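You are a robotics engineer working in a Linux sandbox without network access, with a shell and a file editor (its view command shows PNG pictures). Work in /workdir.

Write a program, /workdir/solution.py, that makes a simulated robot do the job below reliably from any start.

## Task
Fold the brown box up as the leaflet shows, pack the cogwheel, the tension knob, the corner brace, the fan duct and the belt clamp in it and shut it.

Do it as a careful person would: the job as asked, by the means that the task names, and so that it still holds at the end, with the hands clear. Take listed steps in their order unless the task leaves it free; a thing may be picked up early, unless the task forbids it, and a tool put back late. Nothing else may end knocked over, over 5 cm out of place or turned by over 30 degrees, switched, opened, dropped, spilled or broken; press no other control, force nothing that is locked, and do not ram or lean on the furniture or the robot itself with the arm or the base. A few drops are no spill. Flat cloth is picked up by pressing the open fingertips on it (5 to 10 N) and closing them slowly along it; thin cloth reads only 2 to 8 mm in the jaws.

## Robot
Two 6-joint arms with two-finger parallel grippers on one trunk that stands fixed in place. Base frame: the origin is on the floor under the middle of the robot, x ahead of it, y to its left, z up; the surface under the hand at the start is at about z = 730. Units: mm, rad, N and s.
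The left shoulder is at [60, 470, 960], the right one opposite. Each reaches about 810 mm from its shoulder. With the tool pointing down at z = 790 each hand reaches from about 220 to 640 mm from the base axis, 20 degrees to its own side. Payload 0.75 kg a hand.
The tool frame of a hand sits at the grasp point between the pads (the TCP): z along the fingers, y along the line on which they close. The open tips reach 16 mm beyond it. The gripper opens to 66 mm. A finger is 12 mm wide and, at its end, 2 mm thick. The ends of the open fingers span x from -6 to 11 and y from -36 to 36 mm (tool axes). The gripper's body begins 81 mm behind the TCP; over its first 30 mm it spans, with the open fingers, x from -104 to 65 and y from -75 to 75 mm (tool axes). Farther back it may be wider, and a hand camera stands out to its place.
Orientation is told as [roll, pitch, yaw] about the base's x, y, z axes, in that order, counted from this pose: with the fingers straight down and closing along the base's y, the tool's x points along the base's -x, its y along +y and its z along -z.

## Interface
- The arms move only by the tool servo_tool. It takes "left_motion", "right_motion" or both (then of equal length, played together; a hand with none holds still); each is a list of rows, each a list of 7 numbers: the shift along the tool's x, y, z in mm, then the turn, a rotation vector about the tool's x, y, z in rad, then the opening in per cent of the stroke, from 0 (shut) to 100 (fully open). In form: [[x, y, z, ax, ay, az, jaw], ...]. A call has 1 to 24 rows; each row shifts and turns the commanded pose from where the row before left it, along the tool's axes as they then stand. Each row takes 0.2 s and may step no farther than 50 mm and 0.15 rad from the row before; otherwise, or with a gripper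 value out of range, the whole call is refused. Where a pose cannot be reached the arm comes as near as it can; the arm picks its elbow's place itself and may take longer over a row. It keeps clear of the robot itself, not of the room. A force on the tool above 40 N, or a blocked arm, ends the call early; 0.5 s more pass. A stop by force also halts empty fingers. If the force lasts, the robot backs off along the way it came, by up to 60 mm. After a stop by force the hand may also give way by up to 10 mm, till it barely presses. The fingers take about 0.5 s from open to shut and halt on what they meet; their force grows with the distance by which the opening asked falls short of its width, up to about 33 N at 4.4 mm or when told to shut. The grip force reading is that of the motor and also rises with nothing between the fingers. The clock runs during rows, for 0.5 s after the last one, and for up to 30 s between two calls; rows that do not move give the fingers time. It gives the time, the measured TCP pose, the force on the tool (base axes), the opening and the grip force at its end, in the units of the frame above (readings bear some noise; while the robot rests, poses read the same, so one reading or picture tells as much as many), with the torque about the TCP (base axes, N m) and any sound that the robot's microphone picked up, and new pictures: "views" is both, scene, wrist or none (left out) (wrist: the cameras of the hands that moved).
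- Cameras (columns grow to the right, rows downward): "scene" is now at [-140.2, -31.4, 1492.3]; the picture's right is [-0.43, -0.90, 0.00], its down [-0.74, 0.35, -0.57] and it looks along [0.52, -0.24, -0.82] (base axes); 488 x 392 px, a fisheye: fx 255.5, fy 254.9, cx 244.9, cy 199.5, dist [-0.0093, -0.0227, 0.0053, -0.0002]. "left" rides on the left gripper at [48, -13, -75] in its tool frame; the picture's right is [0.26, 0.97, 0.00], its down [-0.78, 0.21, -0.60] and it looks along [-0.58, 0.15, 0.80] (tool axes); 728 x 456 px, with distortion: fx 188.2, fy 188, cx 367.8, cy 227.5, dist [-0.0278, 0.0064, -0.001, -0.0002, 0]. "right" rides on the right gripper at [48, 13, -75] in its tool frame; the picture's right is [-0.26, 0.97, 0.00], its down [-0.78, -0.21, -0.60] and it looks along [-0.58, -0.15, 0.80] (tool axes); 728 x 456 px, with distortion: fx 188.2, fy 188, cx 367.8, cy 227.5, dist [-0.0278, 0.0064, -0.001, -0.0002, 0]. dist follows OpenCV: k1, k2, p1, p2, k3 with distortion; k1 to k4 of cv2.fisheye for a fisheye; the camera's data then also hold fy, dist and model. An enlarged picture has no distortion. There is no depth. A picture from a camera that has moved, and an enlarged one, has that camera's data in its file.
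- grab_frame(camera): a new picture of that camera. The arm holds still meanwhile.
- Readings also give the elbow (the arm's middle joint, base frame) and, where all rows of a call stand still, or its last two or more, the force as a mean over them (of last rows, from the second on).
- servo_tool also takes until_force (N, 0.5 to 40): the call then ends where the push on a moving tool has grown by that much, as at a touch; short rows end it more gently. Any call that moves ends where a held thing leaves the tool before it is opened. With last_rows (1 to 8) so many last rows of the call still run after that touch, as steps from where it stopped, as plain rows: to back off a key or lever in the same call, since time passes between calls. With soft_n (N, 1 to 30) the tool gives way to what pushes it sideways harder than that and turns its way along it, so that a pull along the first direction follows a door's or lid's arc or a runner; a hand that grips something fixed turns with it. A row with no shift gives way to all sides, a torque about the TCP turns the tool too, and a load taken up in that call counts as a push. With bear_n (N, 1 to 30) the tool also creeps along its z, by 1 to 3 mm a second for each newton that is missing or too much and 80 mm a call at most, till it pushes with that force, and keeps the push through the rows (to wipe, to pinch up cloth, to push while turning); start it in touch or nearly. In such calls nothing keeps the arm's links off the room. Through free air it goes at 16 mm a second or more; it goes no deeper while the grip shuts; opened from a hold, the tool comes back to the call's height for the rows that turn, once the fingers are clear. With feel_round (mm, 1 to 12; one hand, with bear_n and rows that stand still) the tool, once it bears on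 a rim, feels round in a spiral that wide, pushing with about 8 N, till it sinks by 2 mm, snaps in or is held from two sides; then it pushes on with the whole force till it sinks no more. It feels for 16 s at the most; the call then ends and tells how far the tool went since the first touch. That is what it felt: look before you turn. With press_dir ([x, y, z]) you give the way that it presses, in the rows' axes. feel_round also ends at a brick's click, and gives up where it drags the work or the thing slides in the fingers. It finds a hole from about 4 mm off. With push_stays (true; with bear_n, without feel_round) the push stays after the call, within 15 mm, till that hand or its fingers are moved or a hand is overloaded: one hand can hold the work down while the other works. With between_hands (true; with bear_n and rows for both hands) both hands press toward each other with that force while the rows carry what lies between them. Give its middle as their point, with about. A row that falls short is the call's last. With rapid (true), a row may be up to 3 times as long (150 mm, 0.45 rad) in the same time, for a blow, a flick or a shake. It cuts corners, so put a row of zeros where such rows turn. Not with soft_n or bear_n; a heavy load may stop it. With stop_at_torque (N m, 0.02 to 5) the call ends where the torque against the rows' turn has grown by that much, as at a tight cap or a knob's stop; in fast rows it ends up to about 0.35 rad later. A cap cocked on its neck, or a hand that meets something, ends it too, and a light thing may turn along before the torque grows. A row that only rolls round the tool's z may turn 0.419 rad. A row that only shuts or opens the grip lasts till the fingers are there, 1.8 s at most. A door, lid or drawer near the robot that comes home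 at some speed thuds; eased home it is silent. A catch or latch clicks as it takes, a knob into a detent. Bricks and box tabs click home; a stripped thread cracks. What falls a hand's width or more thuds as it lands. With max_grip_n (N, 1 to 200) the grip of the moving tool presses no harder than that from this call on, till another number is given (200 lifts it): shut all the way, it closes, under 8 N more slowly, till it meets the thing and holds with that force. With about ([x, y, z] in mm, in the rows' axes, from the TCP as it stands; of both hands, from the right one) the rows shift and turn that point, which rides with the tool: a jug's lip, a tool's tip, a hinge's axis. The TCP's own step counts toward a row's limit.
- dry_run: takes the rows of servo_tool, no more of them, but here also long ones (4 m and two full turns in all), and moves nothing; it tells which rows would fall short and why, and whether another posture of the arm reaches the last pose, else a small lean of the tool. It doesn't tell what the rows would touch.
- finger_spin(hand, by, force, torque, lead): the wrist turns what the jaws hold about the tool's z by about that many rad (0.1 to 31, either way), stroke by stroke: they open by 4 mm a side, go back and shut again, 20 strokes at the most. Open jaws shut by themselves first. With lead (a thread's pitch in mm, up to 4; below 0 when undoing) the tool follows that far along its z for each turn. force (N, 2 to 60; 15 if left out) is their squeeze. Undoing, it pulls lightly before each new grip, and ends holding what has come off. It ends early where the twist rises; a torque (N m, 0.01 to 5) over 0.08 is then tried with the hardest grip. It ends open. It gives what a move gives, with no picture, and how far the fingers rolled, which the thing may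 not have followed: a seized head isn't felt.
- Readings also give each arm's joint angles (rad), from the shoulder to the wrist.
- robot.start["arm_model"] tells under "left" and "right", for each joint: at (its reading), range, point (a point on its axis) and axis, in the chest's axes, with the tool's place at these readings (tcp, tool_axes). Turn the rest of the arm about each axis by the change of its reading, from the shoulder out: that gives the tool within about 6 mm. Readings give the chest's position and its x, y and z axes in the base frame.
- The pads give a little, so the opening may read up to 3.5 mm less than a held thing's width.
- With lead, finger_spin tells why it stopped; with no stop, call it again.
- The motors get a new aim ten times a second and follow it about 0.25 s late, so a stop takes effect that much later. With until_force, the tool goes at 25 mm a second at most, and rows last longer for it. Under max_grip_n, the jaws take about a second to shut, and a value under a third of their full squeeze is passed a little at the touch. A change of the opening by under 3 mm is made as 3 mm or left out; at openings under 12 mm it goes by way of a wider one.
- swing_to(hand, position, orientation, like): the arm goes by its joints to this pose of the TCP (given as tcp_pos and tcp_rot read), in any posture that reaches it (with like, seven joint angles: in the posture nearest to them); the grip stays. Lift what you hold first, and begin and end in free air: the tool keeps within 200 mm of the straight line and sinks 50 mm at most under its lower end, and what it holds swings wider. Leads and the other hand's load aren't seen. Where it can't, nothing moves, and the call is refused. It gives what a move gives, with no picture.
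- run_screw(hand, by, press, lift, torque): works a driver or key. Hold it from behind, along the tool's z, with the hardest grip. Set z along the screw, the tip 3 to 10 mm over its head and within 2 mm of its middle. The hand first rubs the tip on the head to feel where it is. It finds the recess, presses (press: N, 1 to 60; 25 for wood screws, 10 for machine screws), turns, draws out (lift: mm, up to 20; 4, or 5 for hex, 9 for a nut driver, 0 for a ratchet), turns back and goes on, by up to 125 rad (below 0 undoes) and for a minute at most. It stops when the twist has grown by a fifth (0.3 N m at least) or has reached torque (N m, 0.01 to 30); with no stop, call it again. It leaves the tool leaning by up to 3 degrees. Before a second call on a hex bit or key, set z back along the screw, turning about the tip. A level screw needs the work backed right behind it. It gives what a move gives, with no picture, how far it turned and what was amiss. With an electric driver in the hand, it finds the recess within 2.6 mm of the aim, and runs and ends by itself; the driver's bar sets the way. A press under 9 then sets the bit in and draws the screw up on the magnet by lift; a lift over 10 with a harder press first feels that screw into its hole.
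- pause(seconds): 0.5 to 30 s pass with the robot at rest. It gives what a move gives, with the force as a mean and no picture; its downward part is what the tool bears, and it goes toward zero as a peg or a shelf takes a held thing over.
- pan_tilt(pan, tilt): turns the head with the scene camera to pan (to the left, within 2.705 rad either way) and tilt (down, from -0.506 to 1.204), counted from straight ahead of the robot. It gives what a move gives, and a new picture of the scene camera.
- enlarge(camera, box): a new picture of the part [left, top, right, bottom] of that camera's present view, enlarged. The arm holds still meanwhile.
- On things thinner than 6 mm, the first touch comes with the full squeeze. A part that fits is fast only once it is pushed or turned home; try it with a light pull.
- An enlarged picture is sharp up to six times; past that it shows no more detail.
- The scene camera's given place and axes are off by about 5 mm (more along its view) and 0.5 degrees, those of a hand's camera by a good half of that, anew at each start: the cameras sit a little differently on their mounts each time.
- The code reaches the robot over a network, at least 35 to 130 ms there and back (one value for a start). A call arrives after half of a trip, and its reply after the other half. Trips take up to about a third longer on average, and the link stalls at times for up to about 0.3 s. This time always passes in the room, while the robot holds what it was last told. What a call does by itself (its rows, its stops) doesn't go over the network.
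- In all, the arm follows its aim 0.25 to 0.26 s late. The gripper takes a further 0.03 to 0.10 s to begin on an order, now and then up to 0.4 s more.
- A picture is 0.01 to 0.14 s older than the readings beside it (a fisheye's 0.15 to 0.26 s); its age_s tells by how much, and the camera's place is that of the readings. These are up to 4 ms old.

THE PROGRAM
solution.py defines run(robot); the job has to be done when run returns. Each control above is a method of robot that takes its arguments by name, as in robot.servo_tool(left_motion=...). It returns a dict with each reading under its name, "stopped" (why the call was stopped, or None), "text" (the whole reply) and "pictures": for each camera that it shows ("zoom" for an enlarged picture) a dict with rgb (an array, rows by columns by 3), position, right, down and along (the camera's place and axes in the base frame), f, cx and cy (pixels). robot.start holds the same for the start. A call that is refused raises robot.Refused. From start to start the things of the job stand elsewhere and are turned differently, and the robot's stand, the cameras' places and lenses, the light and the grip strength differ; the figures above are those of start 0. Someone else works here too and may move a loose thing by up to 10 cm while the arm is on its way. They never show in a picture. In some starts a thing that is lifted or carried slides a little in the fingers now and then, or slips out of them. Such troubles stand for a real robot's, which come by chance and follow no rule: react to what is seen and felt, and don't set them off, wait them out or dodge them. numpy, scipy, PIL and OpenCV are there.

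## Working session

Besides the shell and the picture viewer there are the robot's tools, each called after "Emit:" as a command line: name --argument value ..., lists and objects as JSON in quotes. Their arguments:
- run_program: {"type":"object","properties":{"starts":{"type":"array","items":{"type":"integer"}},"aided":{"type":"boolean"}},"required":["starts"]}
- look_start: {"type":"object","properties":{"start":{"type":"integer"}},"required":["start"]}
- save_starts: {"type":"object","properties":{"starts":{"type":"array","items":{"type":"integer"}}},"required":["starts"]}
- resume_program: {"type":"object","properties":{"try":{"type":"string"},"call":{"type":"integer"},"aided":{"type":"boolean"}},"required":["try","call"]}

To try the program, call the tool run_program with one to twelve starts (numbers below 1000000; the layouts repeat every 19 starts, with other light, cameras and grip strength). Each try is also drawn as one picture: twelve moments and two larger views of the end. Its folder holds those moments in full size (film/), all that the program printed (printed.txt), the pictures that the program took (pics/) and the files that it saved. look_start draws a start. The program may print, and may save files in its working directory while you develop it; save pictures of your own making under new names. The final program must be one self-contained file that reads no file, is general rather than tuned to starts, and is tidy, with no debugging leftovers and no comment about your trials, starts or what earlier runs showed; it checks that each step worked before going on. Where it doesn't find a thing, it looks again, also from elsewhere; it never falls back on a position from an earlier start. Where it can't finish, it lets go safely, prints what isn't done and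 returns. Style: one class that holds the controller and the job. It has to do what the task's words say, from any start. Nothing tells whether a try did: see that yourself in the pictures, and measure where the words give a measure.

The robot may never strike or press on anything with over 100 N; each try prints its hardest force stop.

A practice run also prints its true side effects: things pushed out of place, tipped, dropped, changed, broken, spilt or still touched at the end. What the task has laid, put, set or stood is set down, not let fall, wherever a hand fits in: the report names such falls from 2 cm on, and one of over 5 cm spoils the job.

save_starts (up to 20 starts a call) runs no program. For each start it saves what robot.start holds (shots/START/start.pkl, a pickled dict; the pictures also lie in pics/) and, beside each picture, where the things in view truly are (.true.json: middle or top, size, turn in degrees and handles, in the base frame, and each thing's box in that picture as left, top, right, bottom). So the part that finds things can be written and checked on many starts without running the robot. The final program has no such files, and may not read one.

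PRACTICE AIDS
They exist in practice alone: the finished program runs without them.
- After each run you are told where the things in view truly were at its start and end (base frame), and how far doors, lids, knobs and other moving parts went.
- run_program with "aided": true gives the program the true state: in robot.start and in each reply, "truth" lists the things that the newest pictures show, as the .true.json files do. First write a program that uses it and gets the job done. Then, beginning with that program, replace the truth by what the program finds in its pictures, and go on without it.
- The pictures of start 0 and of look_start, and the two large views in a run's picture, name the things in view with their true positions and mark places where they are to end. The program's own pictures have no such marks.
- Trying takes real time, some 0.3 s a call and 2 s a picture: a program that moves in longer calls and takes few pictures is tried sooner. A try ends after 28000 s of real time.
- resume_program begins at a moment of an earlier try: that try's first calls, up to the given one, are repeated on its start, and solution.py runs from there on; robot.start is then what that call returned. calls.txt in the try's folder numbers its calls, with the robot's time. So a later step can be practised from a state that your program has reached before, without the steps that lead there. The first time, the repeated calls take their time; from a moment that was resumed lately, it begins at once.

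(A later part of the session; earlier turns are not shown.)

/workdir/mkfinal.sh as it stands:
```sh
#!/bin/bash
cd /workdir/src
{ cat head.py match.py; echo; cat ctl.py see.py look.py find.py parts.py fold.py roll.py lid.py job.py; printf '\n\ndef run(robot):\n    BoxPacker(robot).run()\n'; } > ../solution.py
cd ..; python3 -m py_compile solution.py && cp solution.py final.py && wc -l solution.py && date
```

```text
truly, at the start (base frame, mm): brown box middle [316.0, -167.0, 731.0], turned 164.0 degrees; cogwheel middle [430.0, 77.0, 738.0], turned 86.0 degrees; brown box inside top [315.0, -168.0, 733.0], turned 164.0 degrees; tension knob middle [253.0, 250.0, 738.0], turned 25.0 degrees; corner brace middle [298.0, 82.0, 739.0], turned 137.0 degrees; fan duct middle [549.0, 121.0, 738.0], turned -92.0 degrees; belt clamp middle [339.0, 258.0, 738.0], turned 40.0 degrees; brown box front wall middle [345.0, -66.0, 731.0], turned to -0.0 degrees (shut 90.0, open 0.0); brown box wall top middle [352.0, -42.0, 731.0], turned to -0.0 degrees (shut 90.0, open 0.0); brown box inner wall middle [359.0, -17.0, 731.0], turned to -0.0 degrees (shut 90.0, open 0.0); brown box left front ear middle [450.0, -94.0, 731.0], turned to -0.0 degrees (shut 90.0, open 0.0); brown box right front ear middle [240.0, -34.0, 731.0], turned to -0.0 degrees (shut 90.0, open 0.0); top bearing middle [325.0, 360.0, 735.0], turned -90.0 degrees; bed spacer middle [390.0, 375.0, 738.0], turned -90.0 degrees; brown box left side middle [420.0, -197.0, 731.0], turned to 0.0 degrees (shut 90.0, open 0.0); brown box right side middle [211.0, -136.0, 731.0], turned to -0.0 degrees (shut 90.0, open 0.0)
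truly, at the end (base frame, mm): brown box middle [337.0, 3.0, 732.0], turned 180.0 degrees; brown box inside top [337.0, 2.0, 733.0], turned 180.0 degrees; hand knob middle [265.0, 360.0, 739.0], turned -90.0 degrees; bed plate middle [315.0, 445.0, 734.0], turned -94.0 degrees; bed arm middle [482.0, 424.0, 744.0], turned -88.0 degrees; stepper driver middle [335.0, -585.0, 742.0], turned -81.0 degrees; stepper driver middle [275.0, -585.0, 742.0], turned -82.0 degrees; top bridge middle [270.0, 610.0, 738.0], turned -88.0 degrees; lift base middle [410.0, 610.0, 755.0], turned -90.0 degrees; stepper driver middle [335.0, -640.0, 742.0], turned -94.0 degrees; stepper driver middle [275.0, -640.0, 742.0], turned -86.0 degrees; control board middle [445.0, -645.0, 742.0], turned -90.0 degrees; brown box wall top middle [337.0, 82.0, 776.0], turned to 94.9 degrees (shut 90.0, open 0.0); stepper driver middle [335.0, -695.0, 742.0], turned -94.0 degrees; brown box front wall middle [337.0, 85.0, 754.0], turned to 89.4 degrees (shut 90.0, open 0.0); stepper driver middle [275.0, -695.0, 742.0], turned -86.0 degrees
truly, parts that move: brown box front wall turns from 90 (shut) to 0 (open) degrees: -0 at the start, -0.1 to 91.8 on the way, 89.4 at the end; brown box wall top turns from 90 (shut) to 0 (open) degrees: -0 at the start, -0 to 98.2 on the way, 94.9 at the end; brown box inner wall turns from 90 (shut) to 0 (open) degrees: -0 at the start, -0 to 109.3 on the way, 84.1 at the end; brown box left front ear turns from 90 (shut) to 0 (open) degrees: -0 at the start, -15.1 to 152.5 on the way, 89.6 at the end; brown box right front ear turns from 90 (shut) to 0 (open) degrees: -0 at the start, -14.9 to 147.8 on the way, 89.6 at the end; brown box left side turns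 from 90 (shut) to 0 (open) degrees: 0 at the start, 0 to 143.3 on the way, 89.9 at the end; brown box right side turns from 90 (shut) to 0 (open) degrees: -0 at the start, -0 to 143.2 on the way, 89.8 at the end; brown box left lid wing turns from 90 (shut) to 0 (open) degrees: 0 at the start, 0 to 154.1 on the way, 88.9 at the end

start 146: the program ran to its end; ended at 1995 s after 846 calls; force stops 2, the hardest at 52 N; side effects: none; picture: runs/104_start146/film.png
truly, at the start (base frame, mm): brown box middle [322.0, -258.0, 731.0], turned 178.0 degrees; cogwheel middle [554.0, -8.0, 738.0], turned -63.0 degrees; brown box inside top [322.0, -260.0, 733.0], turned 178.0 degrees; tension knob middle [479.0, -78.0, 738.0], turned -48.0 degrees; corner brace middle [273.0, 19.0, 739.0], turned 77.0 degrees; fan duct middle [431.0, 52.0, 738.0], turned -5.0 degrees; belt clamp middle [350.0, 6.0, 738.0], turned -32.0 degrees; brown box inner wall middle [328.0, -103.0, 731.0], turned to -0.0 degrees (shut 90.0, open 0.0); brown box wall top middle [327.0, -128.0, 731.0], turned to -0.0 degrees (shut 90.0, open 0.0); bed spacer middle [340.0, 225.0, 738.0], turned -90.0 degrees; brown box left side middle [431.0, -262.0, 731.0], turned to 0.0 degrees (shut 90.0, open 0.0); top bearing middle [275.0, 210.0, 735.0], turned -90.0 degrees; brown box left back ear middle [426.0, -366.0, 731.0], turned to 0.0 degrees (shut 90.0, open 0.0); brown box front wall middle [326.0, -154.0, 731.0], turned to -0.0 degrees (shut 90.0, open 0.0); brown box back wall middle [318.0, -362.0, 731.0], turned to -0.0 degrees (shut 90.0, open 0.0); brown box left front ear middle [435.0, -156.0, 731.0], turned to -0.0 degrees (shut 90.0, open 0.0)
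truly, at the end (base frame, mm): brown box middle [333.0, -9.0, 731.0], turned 179.0 degrees; brown box inside top [333.0, -11.0, 733.0], turned 179.0 degrees; lift base middle [360.0, 460.0, 755.0], turned -90.0 degrees; top bridge middle [220.0, 460.0, 738.0], turned -88.0 degrees; bed plate middle [265.0, 295.0, 734.0], turned -94.0 degrees; bed arm middle [432.0, 274.0, 744.0], turned -88.0 degrees; lift motor middle [355.0, 605.0, 760.0], turned -85.0 degrees; lift leaflet middle [642.0, 390.0, 863.0], turned -89.0 degrees; box leaflet middle [666.0, -302.0, 863.0], turned -78.0 degrees; guide rod middle [460.0, 715.0, 820.0], turned -90.0 degrees; brown box back wall middle [331.0, -92.0, 754.0], turned to 87.3 degrees (shut 90.0, open 0.0); brown box wall top middle [334.0, 69.0, 776.0], turned to 93.8 degrees (shut 90.0, open 0.0); rod holder middle [460.0, 660.0, 745.0], turned -90.0 degrees; brown box left back ear middle [392.0, -89.0, 754.0], turned to 89.4 degrees (shut 90.0, open 0.0); brown box right back ear middle [270.0, -87.0, 754.0], turned to 89.4 degrees (shut 90.0, open 0.0); brown box front wall middle [334.0, 73.0, 754.0], turned to 89.4 degrees (shut 90.0, open 0.0)
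truly, parts that move: brown box inner wall turns from 90 (shut) to 0 (open) degrees: -0 at the start, -0 to 110.6 on the way, 85.3 at the end; brown box wall top turns from 90 (shut) to 0 (open) degrees: -0 at the start, -0 to 97.8 on the way, 93.8 at the end; brown box left side turns from 90 (shut) to 0 (open) degrees: 0 at the start, 0 to 139.1 on the way, 89.7 at the end; brown box left back ear turns from 90 (shut) to 0 (open) degrees: 0 at the start, -6.8 to 154.5 on the way, 89.4 at the end; brown box front wall turns from 90 (shut) to 0 (open) degrees: -0 at the start, -0.1 to 91.7 on the way, 89.4 at the end; brown box back wall turns from 90 (shut) to 0 (open) degrees: -0 at the start, -0.8 to 90.6 on the way, 87.3 at the end; brown box left front ear turns from 90 (shut) to 0 (open) degrees: -0 at the start, -6.7 to 153.3 on the way, 89.6 at the end; brown box lid turns from 90 (shut) to 0 (open) degrees: -0 at the start, -0.8 to 94.4 on the way, 94.4 at the end

start 147: the program ran to its end; ended at 2150 s after 885 calls; force stops 4, the hardest at 50 N; side effects: none; picture: runs/104_start147/film.png
truly, at the start (base frame, mm): brown box middle [389.0, -227.0, 731.0], turned 146.0 degrees; cogwheel middle [476.0, 40.0, 738.0], turned 91.0 degrees; brown box inside top [388.0, -228.0, 733.0], turned 146.0 degrees; tension knob middle [359.0, -4.0, 738.0], turned -152.0 degrees; corner brace middle [271.0, 124.0, 739.0], turned 155.0 degrees; fan duct middle [378.0, 88.0, 738.0], turned 11.0 degrees; belt clamp middle [370.0, 178.0, 738.0], turned -114.0 degrees; brown box right front ear middle [358.0, -77.0, 731.0], turned to -0.0 degrees (shut 90.0, open 0.0); bed spacer middle [340.0, 275.0, 738.0], turned -90.0 degrees; top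 bearing middle [275.0, 260.0, 735.0], turned -90.0 degrees; brown box right side middle [299.0, -166.0, 731.0], turned to -0.0 degrees (shut 90.0, open 0.0); hand knob middle [215.0, 260.0, 739.0], turned -90.0 degrees; brown box inner wall middle [476.0, -97.0, 731.0], turned to -0.0 degrees (shut 90.0, open 0.0); brown box right back ear middle [241.0, -252.0, 731.0], turned to 0.0 degrees (shut 90.0, open 0.0); brown box wall top middle [462.0, -119.0, 731.0], turned to -0.0 degrees (shut 90.0, open 0.0); brown box front wall middle [448.0, -140.0, 731.0], turned to -0.0 degrees (shut 90.0, open 0.0)
truly, at the end (base frame, mm): brown box middle [331.0, 2.0, 732.0], turned 179.0 degrees; brown box inside top [331.0, 0.0, 733.0], turned 179.0 degrees; bed plate middle [265.0, 345.0, 734.0], turned -94.0 degrees; lift base middle [360.0, 510.0, 755.0], turned -90.0 degrees; bed arm middle [432.0, 324.0, 744.0], turned -88.0 degrees; top bridge middle [220.0, 510.0, 738.0], turned -88.0 degrees; lift leaflet middle [639.0, 440.0, 863.0], turned -90.0 degrees; lift motor middle [355.0, 655.0, 760.0], turned -85.0 degrees; stepper driver middle [285.0, -685.0, 742.0], turned -81.0 degrees; brown box wall top middle [333.0, 81.0, 776.0], turned to 94.9 degrees (shut 90.0, open 0.0); stepper driver middle [225.0, -685.0, 742.0], turned -82.0 degrees; brown box front wall middle [333.0, 84.0, 754.0], turned to 89.4 degrees (shut 90.0, open 0.0); brown box back wall middle [329.0, -81.0, 754.0], turned to 87.4 degrees (shut 90.0, open 0.0); brown box right front ear middle [275.0, 82.0, 754.0], turned to 89.6 degrees (shut 90.0, open 0.0); brown box inner wall middle [333.0, 77.0, 754.0], turned to 84.1 degrees (shut 90.0, open 0.0); brown box left front ear middle [391.0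, 79.0, 754.0], turned to 89.6 degrees (shut 90.0, open 0.0)
truly, parts that move: brown box right front ear turns from 90 (shut) to 0 (open) degrees: -0 at the start, -12.7 to 147.9 on the way, 89.6 at the end; brown box right side turns from 90 (shut) to 0 (open) degrees: -0 at the start, -0 to 142.2 on the way, 89.8 at the end; brown box inner wall turns from 90 (shut) to 0 (open) degrees: -0 at the start, -0.2 to 109 on the way, 84.1 at the end; brown box right back ear turns from 90 (shut) to 0 (open) degrees: 0 at the start, -13 to 152 on the way, 89.4 at the end; brown box wall top turns from 90 (shut) to 0 (open) degrees: -0 at the start, -0 to 97.9 on the way, 94.9 at the end; brown box front wall turns from 90 (shut) to 0 (open) degrees: -0 at the start, -0.1 to 91.6 on the way, 89.4 at the end; brown box lid turns from 90 (shut) to 0 (open) degrees: -0 at the start, -0.5 to 95 on the way, 95 at the end; brown box left lid wing turns from 90 (shut) to 0 (open) degrees: 0 at the start, 0 to 154.1 on the way, 89.8 at the end
```

```bash
cd /workdir; cp final.py solution.py; for d in runs/104_*; do echo "${d##*_} $(tail -1 $d/log.txt | cut -c1-260)"; done; ./lgs 104 6 6 | sed 's/.*bend_top/bend_top/' | grep -v "^$" | cut -c1-420
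```

```text
start130 END cpu 201 {'front': 89, 'front ear+': 90, 'top': 93, 'side+': 90, 'inner': 86, 'front ear-': 90, 'side-': 90, 'back': 89, 'back ear+': 89, 'wing+': 90, 'flap': 86, 'lid': 94, 'wing-': 88, 'back ear-': 89}
start131 END cpu 190 {'back': 88, 'front': 89, 'side-': 90, 'side+': 90, 'top': 94, 'back ear-': 89, 'back ear+': 89, 'front ear-': 90, 'front ear+': 90, 'wing+': 89, 'flap': 86, 'lid': 94, 'inner': 85, 'wing-': 88}
start132 END cpu 189 {'front': 89, 'side-': 90, 'back': 87, 'side+': 90, 'top': 94, 'front ear-': 90, 'inner': 86, 'back ear-': 89, 'front ear+': 90, 'flap': 86, 'lid': 93, 'wing-': 90, 'wing+': 89, 'back ear+': 89}
start133 END cpu 190 {'front': 89, 'top': 94, 'inner': 85, 'front ear+': 90, 'side+': 90, 'front ear-': 90, 'side-': 90, 'back': 88, 'wing+': 88, 'lid': 94, 'flap': 85, 'back ear+': 89, 'back ear-': 89, 'wing-': 92}
start134 END cpu 186 {'back': 88, 'back ear+': 89, 'inner': 85, 'side+': 90, 'front ear+': 90, 'lid': 94, 'top': 94, 'flap': 85, 'wing-': 94, 'front': 89, 'side-': 90, 'front ear-': 90, 'back ear-': 89, 'wing+': 90}
start135 END cpu 207 {'back': 88, 'back ear-': 89, 'side-': 90, 'back ear+': 89, 'side+': 90, 'lid': 95, 'front': 89, 'wing-': 94, 'wing+': 90, 'flap': 85, 'inner': 86, 'top': 94, 'front ear+': 90, 'front ear-': 90}
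start136 END cpu 182 {'inner': 85, 'top': 94, 'front': 89, 'side+': 90, 'front ear+': 90, 'back': 88, 'back ear+': 89, 'lid': 94, 'wing+': 89, 'side-': 90, 'front ear-': 90, 'back ear-': 89, 'wing-': 93, 'flap': 85}
start137 END cpu 192 {'front ear-': 90, 'side-': 90, 'front': 89, 'top': 95, 'inner': 84, 'flap': 86, 'lid': 93, 'wing+': 90, 'back': 88, 'side+': 90, 'back ear-': 90, 'front ear+': 90, 'back ear+': 89, 'wing-': 92}
start139 END cpu 190 {'side-': 90, 'back ear-': 89, 'back': 88, 'front ear-': 90, 'lid': 94, 'wing+': 89, 'flap': 85, 'wing-': 92, 'front': 89, 'side+': 90, 'top': 93, 'inner': 86, 'back ear+': 89, 'front ear+': 90}
start145 END cpu 191 {'front': 89, 'top': 95, 'inner': 84, 'front ear+': 90, 'front ear-': 90, 'side+': 90, 'side-': 90, 'wing+': 89, 'lid': 92, 'flap': 87, 'back ear+': 89, 'back': 87, 'back ear-': 89, 'wing-': 92}
start146 END cpu 183 {'inner': 85, 'top': 94, 'side+': 90, 'back ear+': 89, 'front': 89, 'back': 88, 'front ear+': 90, 'lid': 94, 'wing+': 89, 'side-': 90, 'back ear-': 89, 'front ear-': 90, 'wing-': 94, 'flap': 85}
start147 END cpu 201 {'front ear-': 90, 'side-': 90, 'inner': 84, 'back ear-': 89, 'top': 95, 'front': 89, 'lid': 95, 'wing+': 90, 'back': 88, 'back ear+': 89, 'flap': 85, 'side+': 90, 'front ear+': 90, 'wing-': 93}
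##### 104_start130 
bend_top [54,58,36] >roll_front sweep_inner sw14,8w33 sq2,10w8 :: 399 ['heard: click, click'] st13,17w29 [89,94,84]true[90,80,99] >press [90,91,86]
##### 104_start131 
bend_top [54,44,37]true[52,55,14] >roll_front sweep_inner sw8,15w34 :: 384 ['heard: click, click'] sq0,13w9 st7,13w21 [89,90,89]true[89,80,98] >press [91,90,89]true[89,94,85]
##### 104_start132 
bend_top [49,58,31]true[53,57,24] >roll_front sweep_inner sw7,17w33 sq-1,15w9 :: 408 ['heard: click, click'] st6,15w21 [90,90,88]true[89,80,99] >press [90,93,86]
##### 104_start133 
bend_top [55,58,36] >roll_front sweep_inner sw8,15w34 :: 385 ['heard: click, click'] sq1,15w9 st7,16w21 [90,90,89]true[89,80,99] >press [90,93,86]
##### 104_start134 
bend_top [53,58,38]true[53,57,33] >roll_front sweep_inner sw11,13w33 :: 395 ['heard: click, click'] sq2,13w9 st7,16w21 [89,91,87]true[89,80,99] >press [89,96,83]
##### 104_start135 
bend_top [54,58,38]true[53,57,34] >roll_front sweep_inner sw10,13w33 :: 495 ['heard: click, click'] sq2,13w9 st9,11w21 [90,93,86]true[89,81,98] >press [89,96,84]
##### 104_start136 
bend_top [53,44,31]true[53,57,12] >roll_front sweep_inner sw9,16w34 :: 410 ['heard: click, click'] sq-0,12w9 st4,14w21 [89,89,91]true[89,80,99] >press !! 425 (right): 40 N STOP press [89,89,91]true[89,94,85]
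##### 104_start137 
bend_top [51,58,26]true[53,57,21] >roll_front sweep_inner sw7,16w33 :: 435 ['heard: click, click'] sq2,12w9 st7,11w21 [89,90,89]true[89,81,98] >press [90,93,86]
##### 104_start139 
bend_top [55,44,34]true[52,54,21] >roll_front sweep_inner sw8,16w34 :: 448 ['heard: click, click'] sq-0,14w9 st6,16w21 [89,91,86]true[89,80,99] >press [91,94,84]
##### 104_start145 
bend_top [55,44,35]true[53,54,12] >roll_front sweep_inner sw8,14w33 :: 397 ['heard: click, click'] sq0,12w9 st7,14w21 [89,89,89]true[89,80,99] >press [90,91,89]
##### 104_start146 
bend_top [53,46,33]true[53,56,13] q [87,88,57] >roll_front sweep_inner sw9,16w33 :: 457 ['heard: click, click'] sq1,12w9 st6,14w21 [89,93,86]true[89,81,98] >press [89,96,84]
##### 104_start147 
bend_top [54,58,33] >roll_front sweep_inner sw8,16w33 :: 424 ['heard: click, click'] sq2,15w9 st6,15w21 [87,90,90]true[89,80,99] >press [87,95,86] err(-2,-2,-0.4)
```

```bash
cd /workdir; ./lgs 104 11 13 | grep -v "^ *[0-9]*[lr] \|^END\|^ *slope" | tr '\n' ' ' | sed 's/#####/\n/g' | sed -E 's/ +/ /g; s/ (left|right)//g' | cut -c1-420; echo; for d in runs/104_*; do echo -n "${d##*_}: levers $(grep -c '> [0-9]* lever' $d/log.txt) stops: "; grep "STOP" $d/log.txt | awk '{print $2}' | tr '\n' ' '; echo; done; ./mkfinal.sh; cmp final.py old/final_0810.py && echo same
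```

```text
 104_start130 11: >s >c tension knob 12: [18,16,73]true[31,-1,77] err(2,1,1.5) >close_lid 13: END cpu 201 {'front': 89, 'front ear+': 90, 'top': 93, 'side+': 90, 'inner': 86, 'front ear-': 90, 'side-': 90, 'back': 89, 'back ear+': 89, 'wing+': 90, 'flap': 86, 'lid': 94, 'wing-': 88, 'back ear-': 89} 
 104_start131 11: >s >c cogwheel 12: [32,1,84]true[33,0,76] >close_lid 13: END cpu 190 {'back': 88, 'front': 89, 'side-': 90, 'side+': 90, 'top': 94, 'back ear-': 89, 'back ear+': 89, 'front ear-': 90, 'front ear+': 90, 'wing+': 89, 'flap': 86, 'lid': 94, 'inner': 85, 'wing-': 88} 
 104_start132 11: >s >c corner brace 12: [34,1,81]true[36,0,77] >close_lid 13: END cpu 189 {'front': 89, 'side-': 90, 'back': 87, 'side+': 90, 'top': 94, 'front ear-': 90, 'inner': 86, 'back ear-': 89, 'front ear+': 90, 'flap': 86, 'lid': 93, 'wing-': 90, 'wing+': 89, 'back ear+': 89} 
 104_start133 11: >s >c tension knob 12: [25,5,69]true[31,-1,70] >close_lid 13: END cpu 190 {'front': 89, 'top': 94, 'inner': 85, 'front ear+': 90, 'side+': 90, 'front ear-': 90, 'side-': 90, 'back': 88, 'wing+': 88, 'lid': 94, 'flap': 85, 'back ear+': 89, 'back ear-': 89, 'wing-': 92} 
 104_start134 11: >s >c tension knob 12: [34,0,70] >close_lid 13: END cpu 186 {'back': 88, 'back ear+': 89, 'inner': 85, 'side+': 90, 'front ear+': 90, 'lid': 94, 'top': 94, 'flap': 85, 'wing-': 94, 'front': 89, 'side-': 90, 'front ear-': 90, 'back ear-': 89, 'wing+': 90} 
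 104_start135 11: >s >c cogwheel 12: [38,0,76] >close_lid 13: END cpu 207 {'back': 88, 'back ear-': 89, 'side-': 90, 'back ear+': 89, 'side+': 90, 'lid': 95, 'front': 89, 'wing-': 94, 'wing+': 90, 'flap': 85, 'inner': 86, 'top': 94, 'front ear+': 90, 'front ear-': 90} 
 104_start136 11: >s >c cogwheel 12: [30,4,71]true[33,0,73] >close_lid 13: END cpu 182 {'inner': 85, 'top': 94, 'front': 89, 'side+': 90, 'front ear+': 90, 'back': 88, 'back ear+': 89, 'lid': 94, 'wing+': 89, 'side-': 90, 'front ear-': 90, 'back ear-': 89, 'wing-': 93, 'flap': 85} 
 104_start137 11: >s >c cogwheel 12: [33,1,81]true[35,0,74] >close_lid 13: END cpu 192 {'front ear-': 90, 'side-': 90, 'front': 89, 'top': 95, 'inner': 84, 'flap': 86, 'lid': 93, 'wing+': 90, 'back': 88, 'side+': 90, 'back ear-': 90, 'front ear+': 90, 'back ear+': 89, 'wing-': 92} 
 104_start139 11: >s >c fan duct 12: [29,0,70] >close_lid 13: END cpu 190 {'side-': 90, 'back ear-': 89, 'back': 88, 'front ear-': 90, 'lid': 94, 'wing+': 89, 'flap': 85, 'wing-': 92, 'front': 89, 'side+': 90, 'top': 93, 'inner': 86, 'back ear+': 89, 'front ear+': 90} 
 104_start145 11: >s >c cogwheel 12: [33,1,82]true[34,-1,77] >close_lid 13: END cpu 191 {'front': 89, 'top': 95, 'inner': 84, 'front ear+': 90, 'front ear-': 90, 'side+': 90, 'side-': 90, 'wing+': 89, 'lid': 92, 'flap': 87, 'back ear+': 89, 'back': 87, 'back ear-': 89, 'wing-': 92} 
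 104_start146 11: >s >c cogwheel err(4,0,-0.2) 12: [24,9,69]true[32,-1,71] err(4,1,0.1) >close_lid 13: END cpu 183 {'inner': 85, 'top': 94, 'side+': 90, 'back ear+': 89, 'front': 89, 'back': 88, 'front ear+': 90, 'lid': 94, 'wing+': 89, 'side-': 90, 'back ear-': 89, 'front ear-': 90, 'wing-': 94, 'flap': 85} 
 104_start147 11: >s ?? locate 758 q 0.80 moved 2 (333,-10,0.0) >c fan duct 12: [30,1,86]true[28,4,77] >close_lid 13: END cpu 201 {'front ear-': 90, 'side-': 90, 'inner': 84, 'back ear-': 89, 'top': 95, 'front': 89, 'lid': 95, 'wing+': 90, 'back': 88, 'back ear+': 89, 'flap': 85, 'side+': 90, 'front ear+': 90, 'wing-': 93} 

start130: levers 16 stops: lever lever lever carry 
start131: levers 12 stops: tip_over carry 
start132: levers 13 stops: 
start133: levers 15 stops: lever lever 
start134: levers 13 stops: lever lever carry 
start135: levers 14 stops: carry lever 
start136: levers 13 stops: press lever lever 
start137: levers 14 stops: lever lever 
start139: levers 13 stops: lever lever 
start145: levers 14 stops: carry lever lever 
start146: levers 12 stops: lever lever 
start147: levers 16 stops: lever lever lever lever 
1751 solution.py
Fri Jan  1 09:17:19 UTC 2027
same
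```

Emit:
run_program --starts '[138,140,141,142,143,144,148,156,158,164,165,166]' --aided false

```text
start 138: the program ran to its end; ended at 1927 s after 799 calls; force stops 2, the hardest at 47 N; side effects: none; picture: runs/105_start138/film.png
truly, at the start (base frame, mm): brown box middle [335.0, -94.0, 731.0], turned 172.0 degrees; cogwheel middle [511.0, 274.0, 738.0], turned -123.0 degrees; brown box inside top [335.0, -95.0, 733.0], turned 172.0 degrees; tension knob middle [527.0, 43.0, 738.0], turned 127.0 degrees; corner brace middle [401.0, 141.0, 739.0], turned -25.0 degrees; fan duct middle [302.0, 245.0, 738.0], turned 179.0 degrees; belt clamp middle [587.0, 135.0, 738.0], turned -148.0 degrees; brown box front wall middle [350.0, 10.0, 731.0], turned to -0.0 degrees (shut 90.0, open 0.0); brown box left side middle [443.0, -110.0, 731.0], turned to 0.0 degrees (shut 90.0, open 0.0); brown box wall top middle [354.0, 35.0, 731.0], turned to -0.0 degrees (shut 90.0, open 0.0); brown box right side middle [227.0, -77.0, 731.0], turned to -0.0 degrees (shut 90.0, open 0.0); brown box back wall middle [319.0, -197.0, 731.0], turned to -0.0 degrees (shut 90.0, open 0.0); brown box inner wall middle [358.0, 60.0, 731.0], turned to -0.0 degrees (shut 90.0, open 0.0); brown box left front ear middle [458.0, -4.0, 731.0], turned to -0.0 degrees (shut 90.0, open 0.0); brown box right front ear middle [243.0, 28.0, 731.0], turned to -0.0 degrees (shut 90.0, open 0.0); brown box left back ear middle [427.0, -212.0, 731.0], turned to 0.0 degrees (shut 90.0, open 0.0)
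truly, at the end (base frame, mm): brown box middle [331.0, -5.0, 731.0], turned 179.0 degrees; brown box inside top [331.0, -7.0, 733.0], turned 179.0 degrees; hand knob middle [265.0, 360.0, 739.0], turned -90.0 degrees; bed plate middle [315.0, 445.0, 734.0], turned -94.0 degrees; bed arm middle [482.0, 424.0, 744.0], turned -88.0 degrees; stepper driver middle [335.0, -585.0, 742.0], turned -81.0 degrees; stepper driver middle [275.0, -585.0, 742.0], turned -82.0 degrees; stepper driver middle [335.0, -640.0, 742.0], turned -94.0 degrees; top bridge middle [270.0, 610.0, 738.0], turned -88.0 degrees; lift base middle [410.0, 610.0, 755.0], turned -90.0 degrees; stepper driver middle [275.0, -640.0, 742.0], turned -86.0 degrees; control board middle [445.0, -645.0, 742.0], turned -90.0 degrees; stepper driver middle [335.0, -695.0, 742.0], turned -94.0 degrees; brown box wall top middle [332.0, 73.0, 776.0], turned to 93.7 degrees (shut 90.0, open 0.0); stepper driver middle [275.0, -695.0, 742.0], turned -86.0 degrees; brown box back wall middle [330.0, -88.0, 754.0], turned to 87.3 degrees (shut 90.0, open 0.0)
truly, parts that move: brown box front wall turns from 90 (shut) to 0 (open) degrees: -0 at the start, -0.1 to 91.7 on the way, 89.4 at the end; brown box left side turns from 90 (shut) to 0 (open) degrees: 0 at the start, 0 to 138.5 on the way, 89.8 at the end; brown box wall top turns from 90 (shut) to 0 (open) degrees: -0 at the start, -0 to 97.8 on the way, 93.7 at the end; brown box right side turns from 90 (shut) to 0 (open) degrees: -0 at the start, -0 to 142.3 on the way, 89.6 at the end; brown box back wall turns from 90 (shut) to 0 (open) degrees: -0 at the start, -0.9 to 90.6 on the way, 87.3 at the end; brown box inner wall turns from 90 (shut)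 to 0 (open) degrees: -0 at the start, -0.1 to 109.4 on the way, 85.4 at the end; brown box left front ear turns from 90 (shut) to 0 (open) degrees: -0 at the start, -5.8 to 153.1 on the way, 89.6 at the end; brown box right front ear turns from 90 (shut) to 0 (open) degrees: -0 at the start, -13 to 151.6 on the way, 89.6 at the end
The box is folded, packed and shut.

start 140: the program ran to its end; ended at 1996 s after 825 calls; force stops 3, the hardest at 60 N; side effects: none; picture: runs/105_start140/film.png
truly, at the start (base frame, mm): brown box middle [438.0, -230.0, 731.0], turned 175.0 degrees; cogwheel middle [310.0, 88.0, 738.0], turned -22.0 degrees; brown box inside top [438.0, -232.0, 733.0], turned 175.0 degrees; tension knob middle [624.0, 105.0, 738.0], turned 96.0 degrees; corner brace middle [415.0, 3.0, 739.0], turned -96.0 degrees; fan duct middle [494.0, 56.0, 738.0], turned -9.0 degrees; belt clamp middle [431.0, 88.0, 738.0], turned 29.0 degrees; brown box back wall middle [429.0, -334.0, 731.0], turned to -0.0 degrees (shut 90.0, open 0.0); brown box left back ear middle [537.0, -343.0, 731.0], turned to 0.0 degrees (shut 90.0, open 0.0); brown box left side middle [547.0, -240.0, 731.0], turned to 0.0 degrees (shut 90.0, open 0.0); brown box lid middle [420.0, -433.0, 731.0], turned to -0.0 degrees (shut 90.0, open 0.0); brown box right back ear middle [320.0, -324.0, 731.0], turned to 0.0 degrees (shut 90.0, open 0.0); brown box left lid wing middle [519.0, -444.0, 731.0], turned to 0.0 degrees (shut 90.0, open 0.0); brown box right side middle [329.0, -221.0, 731.0], turned to -0.0 degrees (shut 90.0, open 0.0); box leaflet middle [710.0, -223.0, 863.0], turned -99.0 degrees; brown box front wall middle [447.0, -126.0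, 731.0], turned to -0.0 degrees (shut 90.0, open 0.0)
truly, at the end (base frame, mm): brown box middle [334.0, 0.0, 731.0], turned 179.0 degrees; brown box inside top [334.0, -2.0, 733.0], turned 179.0 degrees; bed plate middle [365.0, 345.0, 734.0], turned -94.0 degrees; top bridge middle [320.0, 510.0, 738.0], turned -88.0 degrees; hand knob middle [315.0, 260.0, 739.0], turned -90.0 degrees; lift base middle [460.0, 510.0, 755.0], turned -90.0 degrees; bed arm middle [532.0, 324.0, 744.0], turned -88.0 degrees; lift motor middle [455.0, 655.0, 760.0], turned -85.0 degrees; stepper driver middle [325.0, -685.0, 742.0], turned -82.0 degrees; stepper driver middle [385.0, -685.0, 742.0], turned -81.0 degrees; brown box wall top middle [335.0, 79.0, 776.0], turned to 93.0 degrees (shut 90.0, open 0.0); brown box front wall middle [335.0, 82.0, 754.0], turned to 89.4 degrees (shut 90.0, open 0.0); brown box back wall middle [333.0, -83.0, 754.0], turned to 87.2 degrees (shut 90.0, open 0.0); brown box right front ear middle [277.0, 79.0, 754.0], turned to 89.6 degrees (shut 90.0, open 0.0); brown box inner wall middle [335.0, 75.0, 754.0], turned to 86.1 degrees (shut 90.0, open 0.0); brown box right back ear middle [272.0, -78.0, 754.0], turned to 89.4 degrees (shut 90.0, open 0.0)
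truly, parts that move: brown box back wall turns from 90 (shut) to 0 (open) degrees: -0 at the start, -0.8 to 90.6 on the way, 87.2 at the end; brown box left back ear turns from 90 (shut) to 0 (open) degrees: 0 at the start, -14.2 to 151.6 on the way, 89.4 at the end; brown box left side turns from 90 (shut) to 0 (open) degrees: 0 at the start, 0 to 142.8 on the way, 89.6 at the end; brown box lid turns from 90 (shut) to 0 (open) degrees: -0 at the start, -0.3 to 93.5 on the way, 93.5 at the end; brown box right back ear turns from 90 (shut) to 0 (open) degrees: 0 at the start, -11.8 to 148.4 on the way, 89.4 at the end; brown box left lid wing turns from 90 (shut) to 0 (open) degrees: 0 at the start, 0 to 153 on the way, 89.3 at the end; brown box right side turns from 90 (shut) to 0 (open) degrees: -0 at the start, -0 to 141.6 on the way, 89.5 at the end; brown box front wall turns from 90 (shut) to 0 (open) degrees: -0 at the start, -0.1 to 91.6 on the way, 89.4 at the end
The box is folded, packed and shut.

start 141: the program ran to its end; ended at 2092 s after 877 calls; force stops 4, the hardest at 60 N; side effects: none; picture: runs/105_start141/film.png
truly, at the start (base frame, mm): brown box middle [318.0, -181.0, 731.0], turned 157.0 degrees; cogwheel middle [344.0, 191.0, 738.0], turned -134.0 degrees; brown box inside top [317.0, -182.0, 733.0], turned 157.0 degrees; tension knob middle [521.0, -59.0, 738.0], turned -169.0 degrees; corner brace middle [507.0, 0.0, 739.0], turned 3.0 degrees; fan duct middle [342.0, 63.0, 738.0], turned 27.0 degrees; belt clamp middle [566.0, 43.0, 738.0], turned 131.0 degrees; brown box left side middle [418.0, -223.0, 731.0], turned to 0.0 degrees (shut 90.0, open 0.0); brown box left back ear middle [377.0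, -318.0, 731.0], turned to 0.0 degrees (shut 90.0, open 0.0); brown box left front ear middle [460.0, -125.0, 731.0], turned to -0.0 degrees (shut 90.0, open 0.0); brown box back wall middle [277.0, -277.0, 731.0], turned to -0.0 degrees (shut 90.0, open 0.0); brown box front wall middle [358.0, -85.0, 731.0], turned to -0.0 degrees (shut 90.0, open 0.0); brown box wall top middle [368.0, -61.0, 731.0], turned to -0.0 degrees (shut 90.0, open 0.0); brown box inner wall middle [378.0, -37.0, 731.0], turned to -0.0 degrees (shut 90.0, open 0.0); box leaflet middle [658.0, -271.0, 863.0], turned -90.0 degrees; brown box right side middle [217.0, -138.0, 731.0], turned to -0.0 degrees (shut 90.0, open 0.0)
truly, at the end (base frame, mm): brown box middle [335.0, -6.0, 731.0], turned 179.0 degrees; brown box inside top [335.0, -7.0, 733.0], turned 179.0 degrees; tension knob middle [383.0, -37.0, 741.0], turned -159.0 degrees; bed plate middle [265.0, 345.0, 734.0], turned -94.0 degrees; lift base middle [360.0, 510.0, 755.0], turned -90.0 degrees; bed arm middle [432.0, 324.0, 744.0], turned -88.0 degrees; top bridge middle [220.0, 510.0, 738.0], turned -88.0 degrees; lift leaflet middle [639.0, 440.0, 863.0], turned -90.0 degrees; lift motor middle [355.0, 655.0, 760.0], turned -85.0 degrees; stepper driver middle [285.0, -685.0, 742.0], turned -81.0 degrees; box leaflet middle [658.0, -271.0, 863.0], turned -90.0 degrees; brown box wall top middle [336.0, 73.0, 776.0], turned to 93.3 degrees (shut 90.0, open 0.0); stepper driver middle [225.0, -685.0, 742.0], turned -82.0 degrees; brown box back wall middle [334.0, -88.0, 754.0], turned to 87.3 degrees (shut 90.0, open 0.0); brown box front wall middle [336.0, 76.0, 754.0], turned to 89.4 degrees (shut 90.0, open 0.0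); brown box left back ear middle [395.0, -85.0, 754.0], turned to 89.4 degrees (shut 90.0, open 0.0)
truly, parts that move: brown box left side turns from 90 (shut) to 0 (open) degrees: 0 at the start, 0 to 137.8 on the way, 89.7 at the end; brown box left back ear turns from 90 (shut) to 0 (open) degrees: 0 at the start, -4.7 to 153.2 on the way, 89.4 at the end; brown box left front ear turns from 90 (shut) to 0 (open) degrees: -0 at the start, -4.5 to 151.4 on the way, 89.6 at the end; brown box back wall turns from 90 (shut) to 0 (open) degrees: -0 at the start, -1.1 to 90.6 on the way, 87.3 at the end; brown box front wall turns from 90 (shut) to 0 (open) degrees: -0 at the start, -0.1 to 91.4 on the way, 89.4 at the end; brown box wall top turns from 90 (shut) to 0 (open) degrees: -0 at the start, -0 to 96.8 on the way, 93.3 at the end; brown box inner wall turns from 90 (shut) to 0 (open) degrees: -0 at the start, -0 to 110.5 on the way, 85.8 at the end; brown box right side turns from 90 (shut) to 0 (open) degrees: -0 at the start, -0 to 146.1 on the way, 89.6 at the end
The box is folded, packed and shut.

start 142: the program ran to its end; ended at 2074 s after 876 calls; force stops 2, the hardest at 58 N; side effects: none; picture: runs/105_start142/film.png
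truly, at the start (base frame, mm): brown box middle [380.0, -225.0, 731.0], turned -164.0 degrees; cogwheel middle [407.0, 48.0, 738.0], turned 83.0 degrees; brown box inside top [380.0, -226.0, 733.0], turned -164.0 degrees; tension knob middle [579.0, 140.0, 738.0], turned -173.0 degrees; corner brace middle [535.0, 10.0, 739.0], turned 16.0 degrees; fan duct middle [561.0, 239.0, 738.0], turned 144.0 degrees; belt clamp middle [295.0, 61.0, 738.0], turned -101.0 degrees; brown box front wall middle [351.0, -125.0, 731.0], turned to -0.0 degrees (shut 90.0, open 0.0); brown box wall top middle [343.0, -100.0, 731.0], turned to -0.0 degrees (shut 90.0, open 0.0); brown box left side middle [485.0, -194.0, 731.0], turned to 0.0 degrees (shut 90.0, open 0.0); brown box inner wall middle [336.0, -75.0, 731.0], turned to -0.0 degrees (shut 90.0, open 0.0); brown box right side middle [275.0, -255.0, 731.0], turned to 0.0 degrees (shut 90.0, open 0.0); brown box left front ear middle [454.0, -92.0, 731.0], turned to -0.0 degrees (shut 90.0, open 0.0); lift motor middle [455.0, 705.0, 760.0], turned -85.0 degrees; brown box right front ear middle [245.0, -153.0, 731.0], turned to -0.0 degrees (shut 90.0, open 0.0); brown box back wall middle [409.0, -325.0, 731.0], turned to -0.0 degrees (shut 90.0, open 0.0)
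truly, at the end (base frame, mm): brown box middle [331.0, -4.0, 731.0], turned 180.0 degrees; brown box inside top [331.0, -5.0, 733.0], turned 180.0 degrees; bed plate middle [365.0, 395.0, 734.0], turned -94.0 degrees; hand knob middle [315.0, 310.0, 739.0], turned -90.0 degrees; top bridge middle [320.0, 560.0, 738.0], turned -88.0 degrees; lift base middle [460.0, 560.0, 755.0], turned -90.0 degrees; bed arm middle [532.0, 374.0, 744.0], turned -88.0 degrees; stepper driver middle [325.0, -635.0, 742.0], turned -82.0 degrees; stepper driver middle [385.0, -635.0, 742.0], turned -81.0 degrees; stepper driver middle [325.0, -690.0, 742.0], turned -86.0 degrees; stepper driver middle [385.0, -690.0, 742.0], turned -94.0 degrees; brown box wall top middle [331.0, 75.0, 776.0], turned to 93.8 degrees (shut 90.0, open 0.0); brown box back wall middle [330.0, -86.0, 754.0], turned to 87.3 degrees (shut 90.0, open 0.0); brown box front wall middle [331.0, 78.0, 754.0], turned to 89.4 degrees (shut 90.0, open 0.0); brown box right back ear middle [269.0, -82.0, 754.0], turned to 89.4 degrees (shut 90.0, open 0.0); brown box right front ear middle [273.0, 75.0, 754.0], turned to 89.6 degrees (shut 90.0, open 0.0)
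truly, parts that move: brown box front wall turns from 90 (shut) to 0 (open) degrees: -0 at the start, -0.1 to 91.7 on the way, 89.4 at the end; brown box wall top turns from 90 (shut) to 0 (open) degrees: -0 at the start, -0 to 97.9 on the way, 93.8 at the end; brown box left side turns from 90 (shut) to 0 (open) degrees: 0 at the start, 0 to 139.1 on the way, 89.7 at the end; brown box inner wall turns from 90 (shut) to 0 (open) degrees: -0 at the start, -0.1 to 109.4 on the way, 85.3 at the end; brown box right side turns from 90 (shut) to 0 (open) degrees: 0 at the start, 0 to 142.4 on the way, 89.7 at the end; brown box left front ear turns from 90 (shut) to 0 (open) degrees: -0 at the start, -6.7 to 154 on the way, 89.6 at the end; brown box right front ear turns from 90 (shut) to 0 (open) degrees: -0 at the start, -13.1 to 151.8 on the way, 89.6 at the end; brown box back wall turns from 90 (shut) to 0 (open) degrees: -0 at the start, -1.1 to 90.6 on the way, 87.3 at the end
The box is folded, packed and shut.

start 143: the program ran to its end; ended at 2159 s after 898 calls; force stops 1, the hardest at 55 N; side effects: none; picture: runs/105_start143/film.png
truly, at the start (base frame, mm): brown box middle [321.0, -185.0, 731.0], turned -170.0 degrees; cogwheel middle [368.0, 197.0, 738.0], turned 84.0 degrees; brown box inside top [322.0, -187.0, 733.0], turned -170.0 degrees; tension knob middle [448.0, 0.0, 738.0], turned -81.0 degrees; corner brace middle [520.0, -98.0, 739.0], turned -62.0 degrees; fan duct middle [527.0, 123.0, 738.0], turned 13.0 degrees; belt clamp middle [382.0, 117.0, 738.0], turned 131.0 degrees; brown box front wall middle [303.0, -82.0, 731.0], turned to -0.0 degrees (shut 90.0, open 0.0); brown box wall top middle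 [299.0, -57.0, 731.0], turned to -0.0 degrees (shut 90.0, open 0.0); brown box inner wall middle [295.0, -32.0, 731.0], turned to -0.0 degrees (shut 90.0, open 0.0); brown box left side middle [429.0, -166.0, 731.0], turned to 0.0 degrees (shut 90.0, open 0.0); brown box left front ear middle [410.0, -61.0, 731.0], turned to -0.0 degrees (shut 90.0, open 0.0); brown box right side middle [214.0, -204.0, 731.0], turned to -0.0 degrees (shut 90.0, open 0.0); brown box right front ear middle [196.0, -99.0, 731.0], turned to -0.0 degrees (shut 90.0, open 0.0); brown box back wall middle [339.0, -288.0, 731.0], turned to -0.0 degrees (shut 90.0, open 0.0); brown box left back ear middle [446.0, -268.0, 731.0], turned to 0.0 degrees (shut 90.0, open 0.0)
truly, at the end (base frame, mm): brown box middle [328.0, -13.0, 731.0], turned -180.0 degrees; brown box inside top [328.0, -15.0, 733.0], turned -180.0 degrees; corner brace middle [377.0, -44.0, 742.0], turned -90.0 degrees; bed plate middle [315.0, 345.0, 734.0], turned -94.0 degrees; top bridge middle [270.0, 510.0, 738.0], turned -88.0 degrees; lift base middle [410.0, 510.0, 755.0], turned -90.0 degrees; hand knob middle [265.0, 260.0, 739.0], turned -90.0 degrees; bed arm middle [482.0, 324.0, 744.0], turned -88.0 degrees; lift motor middle [405.0, 655.0, 760.0], turned -85.0 degrees; stepper driver middle [335.0, -685.0, 742.0], turned -81.0 degrees; stepper driver middle [275.0, -685.0, 742.0], turned -82.0 degrees; brown box back wall middle [328.0, -96.0, 754.0], turned to 87.3 degrees (shut 90.0, open 0.0); brown box right back ear middle [267.0, -92.0, 754.0], turned to 89.4 degrees (shut 90.0, open 0.0); lift leaflet middle [689.0, 440.0, 863.0], turned -90.0 degrees; brown box left back ear middle [389.0, -91.0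, 754.0], turned to 89.4 degrees (shut 90.0, open 0.0); brown box wall top middle [327.0, 66.0, 776.0], turned to 94.1 degrees (shut 90.0, open 0.0)
truly, parts that move: brown box front wall turns from 90 (shut) to 0 (open) degrees: -0 at the start, -0.1 to 91.5 on the way, 89.4 at the end; brown box wall top turns from 90 (shut) to 0 (open) degrees: -0 at the start, -0 to 97.8 on the way, 94.1 at the end; brown box inner wall turns from 90 (shut) to 0 (open) degrees: -0 at the start, -0 to 109.4 on the way, 85 at the end; brown box left side turns from 90 (shut) to 0 (open) degrees: 0 at the start, 0 to 142.7 on the way, 89.7 at the end; brown box left front ear turns from 90 (shut) to 0 (open) degrees: -0 at the start, -13.9 to 152.6 on the way, 89.6 at the end; brown box right side turns from 90 (shut) to 0 (open) degrees: -0 at the start, -0 to 143.1 on the way, 89.6 at the end; brown box right front ear turns from 90 (shut) to 0 (open) degrees: -0 at the start, -14.5 to 150.5 on the way, 89.6 at the end; brown box back wall turns from 90 (shut) to 0 (open) degrees: -0 at the start, -1.2 to 90.6 on the way, 87.3 at the end
The box is folded, packed and shut.

start 144: the program ran to its end; ended at 2930 s after 1245 calls; force stops 4, the hardest at 55 N; side effects: none; picture: runs/105_start144/film.png
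truly, at the start (base frame, mm): brown box middle [351.0, -156.0, 731.0], turned 172.0 degrees; cogwheel middle [500.0, 231.0, 738.0], turned -151.0 degrees; brown box inside top [351.0, -157.0, 733.0], turned 172.0 degrees; tension knob middle [248.0, 56.0, 738.0], turned -107.0 degrees; corner brace middle [581.0, 122.0, 739.0], turned 138.0 degrees; fan duct middle [370.0, 88.0, 738.0], turned 46.0 degrees; belt clamp middle [500.0, 161.0, 738.0], turned -88.0 degrees; brown box front wall middle [365.0, -52.0, 731.0], turned to -0.0 degrees (shut 90.0, open 0.0); brown box wall top middle [368.0, -27.0, 731.0], turned to -0.0 degrees (shut 90.0, open 0.0); brown box right side middle [243.0, -141.0, 731.0], turned to -0.0 degrees (shut 90.0, open 0.0); brown box inner wall middle [372.0, -1.0, 731.0], turned to -0.0 degrees (shut 90.0, open 0.0); brown box right front ear middle [257.0, -35.0, 731.0], turned to -0.0 degrees (shut 90.0, open 0.0); brown box left side middle [459.0, -170.0, 731.0], turned to 0.0 degrees (shut 90.0, open 0.0); brown box left front ear middle [473.0, -64.0, 731.0], turned to -0.0 degrees (shut 90.0, open 0.0); brown box back wall middle [337.0, -259.0, 731.0], turned to -0.0 degrees (shut 90.0, open 0.0); brown box right back ear middle [229.0, -244.0, 731.0], turned to 0.0 degrees (shut 90.0, open 0.0)
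truly, at the end (base frame, mm): brown box middle [332.0, -7.0, 731.0], turned -180.0 degrees; brown box inside top [332.0, -8.0, 733.0], turned -180.0 degrees; bed plate middle [315.0, 445.0, 734.0], turned -94.0 degrees; hand knob middle [265.0, 360.0, 739.0], turned -90.0 degrees; bed arm middle [482.0, 424.0, 744.0], turned -88.0 degrees; stepper driver middle [335.0, -585.0, 742.0], turned -81.0 degrees; stepper driver middle [275.0, -585.0, 742.0], turned -82.0 degrees; top bridge middle [270.0, 610.0, 738.0], turned -88.0 degrees; lift base middle [410.0, 610.0, 755.0], turned -90.0 degrees; stepper driver middle [335.0, -640.0, 742.0], turned -94.0 degrees; stepper driver middle [275.0, -640.0, 742.0], turned -86.0 degrees; control board middle [445.0, -645.0, 742.0], turned -90.0 degrees; brown box back wall middle [332.0, -89.0, 754.0], turned to 87.3 degrees (shut 90.0, open 0.0); stepper driver middle [335.0, -695.0, 742.0], turned -94.0 degrees; brown box wall top middle [332.0, 72.0, 776.0], turned to 92.4 degrees (shut 90.0, open 0.0); stepper driver middle [275.0, -695.0, 742.0], turned -86.0 degrees
truly, parts that move: brown box front wall turns from 90 (shut) to 0 (open) degrees: -0 at the start, -0.1 to 91.6 on the way, 89.4 at the end; brown box wall top turns from 90 (shut) to 0 (open) degrees: -0 at the start, -0 to 97.9 on the way, 92.4 at the end; brown box right side turns from 90 (shut) to 0 (open) degrees: -0 at the start, -0 to 144.1 on the way, 89.4 at the end; brown box inner wall turns from 90 (shut) to 0 (open) degrees: -0 at the start, -0.1 to 110.4 on the way, 86.7 at the end; brown box right front ear turns from 90 (shut) to 0 (open) degrees: -0 at the start, -17.8 to 143.8 on the way, 89.6 at the end; brown box left side turns from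 90 (shut) to 0 (open) degrees: 0 at the start, 0 to 138.6 on the way, 89.7 at the end; brown box left front ear turns from 90 (shut) to 0 (open) degrees: -0 at the start, -5.8 to 153.3 on the way, 89.6 at the end; brown box back wall turns from 90 (shut) to 0 (open) degrees: -0 at the start, -1 to 90.6 on the way, 87.3 at the end
The box is folded, packed and shut.

start 148: the program ran to its end; ended at 2025 s after 857 calls; force stops 1, the hardest at 40 N; side effects: none; picture: runs/105_start148/film.png
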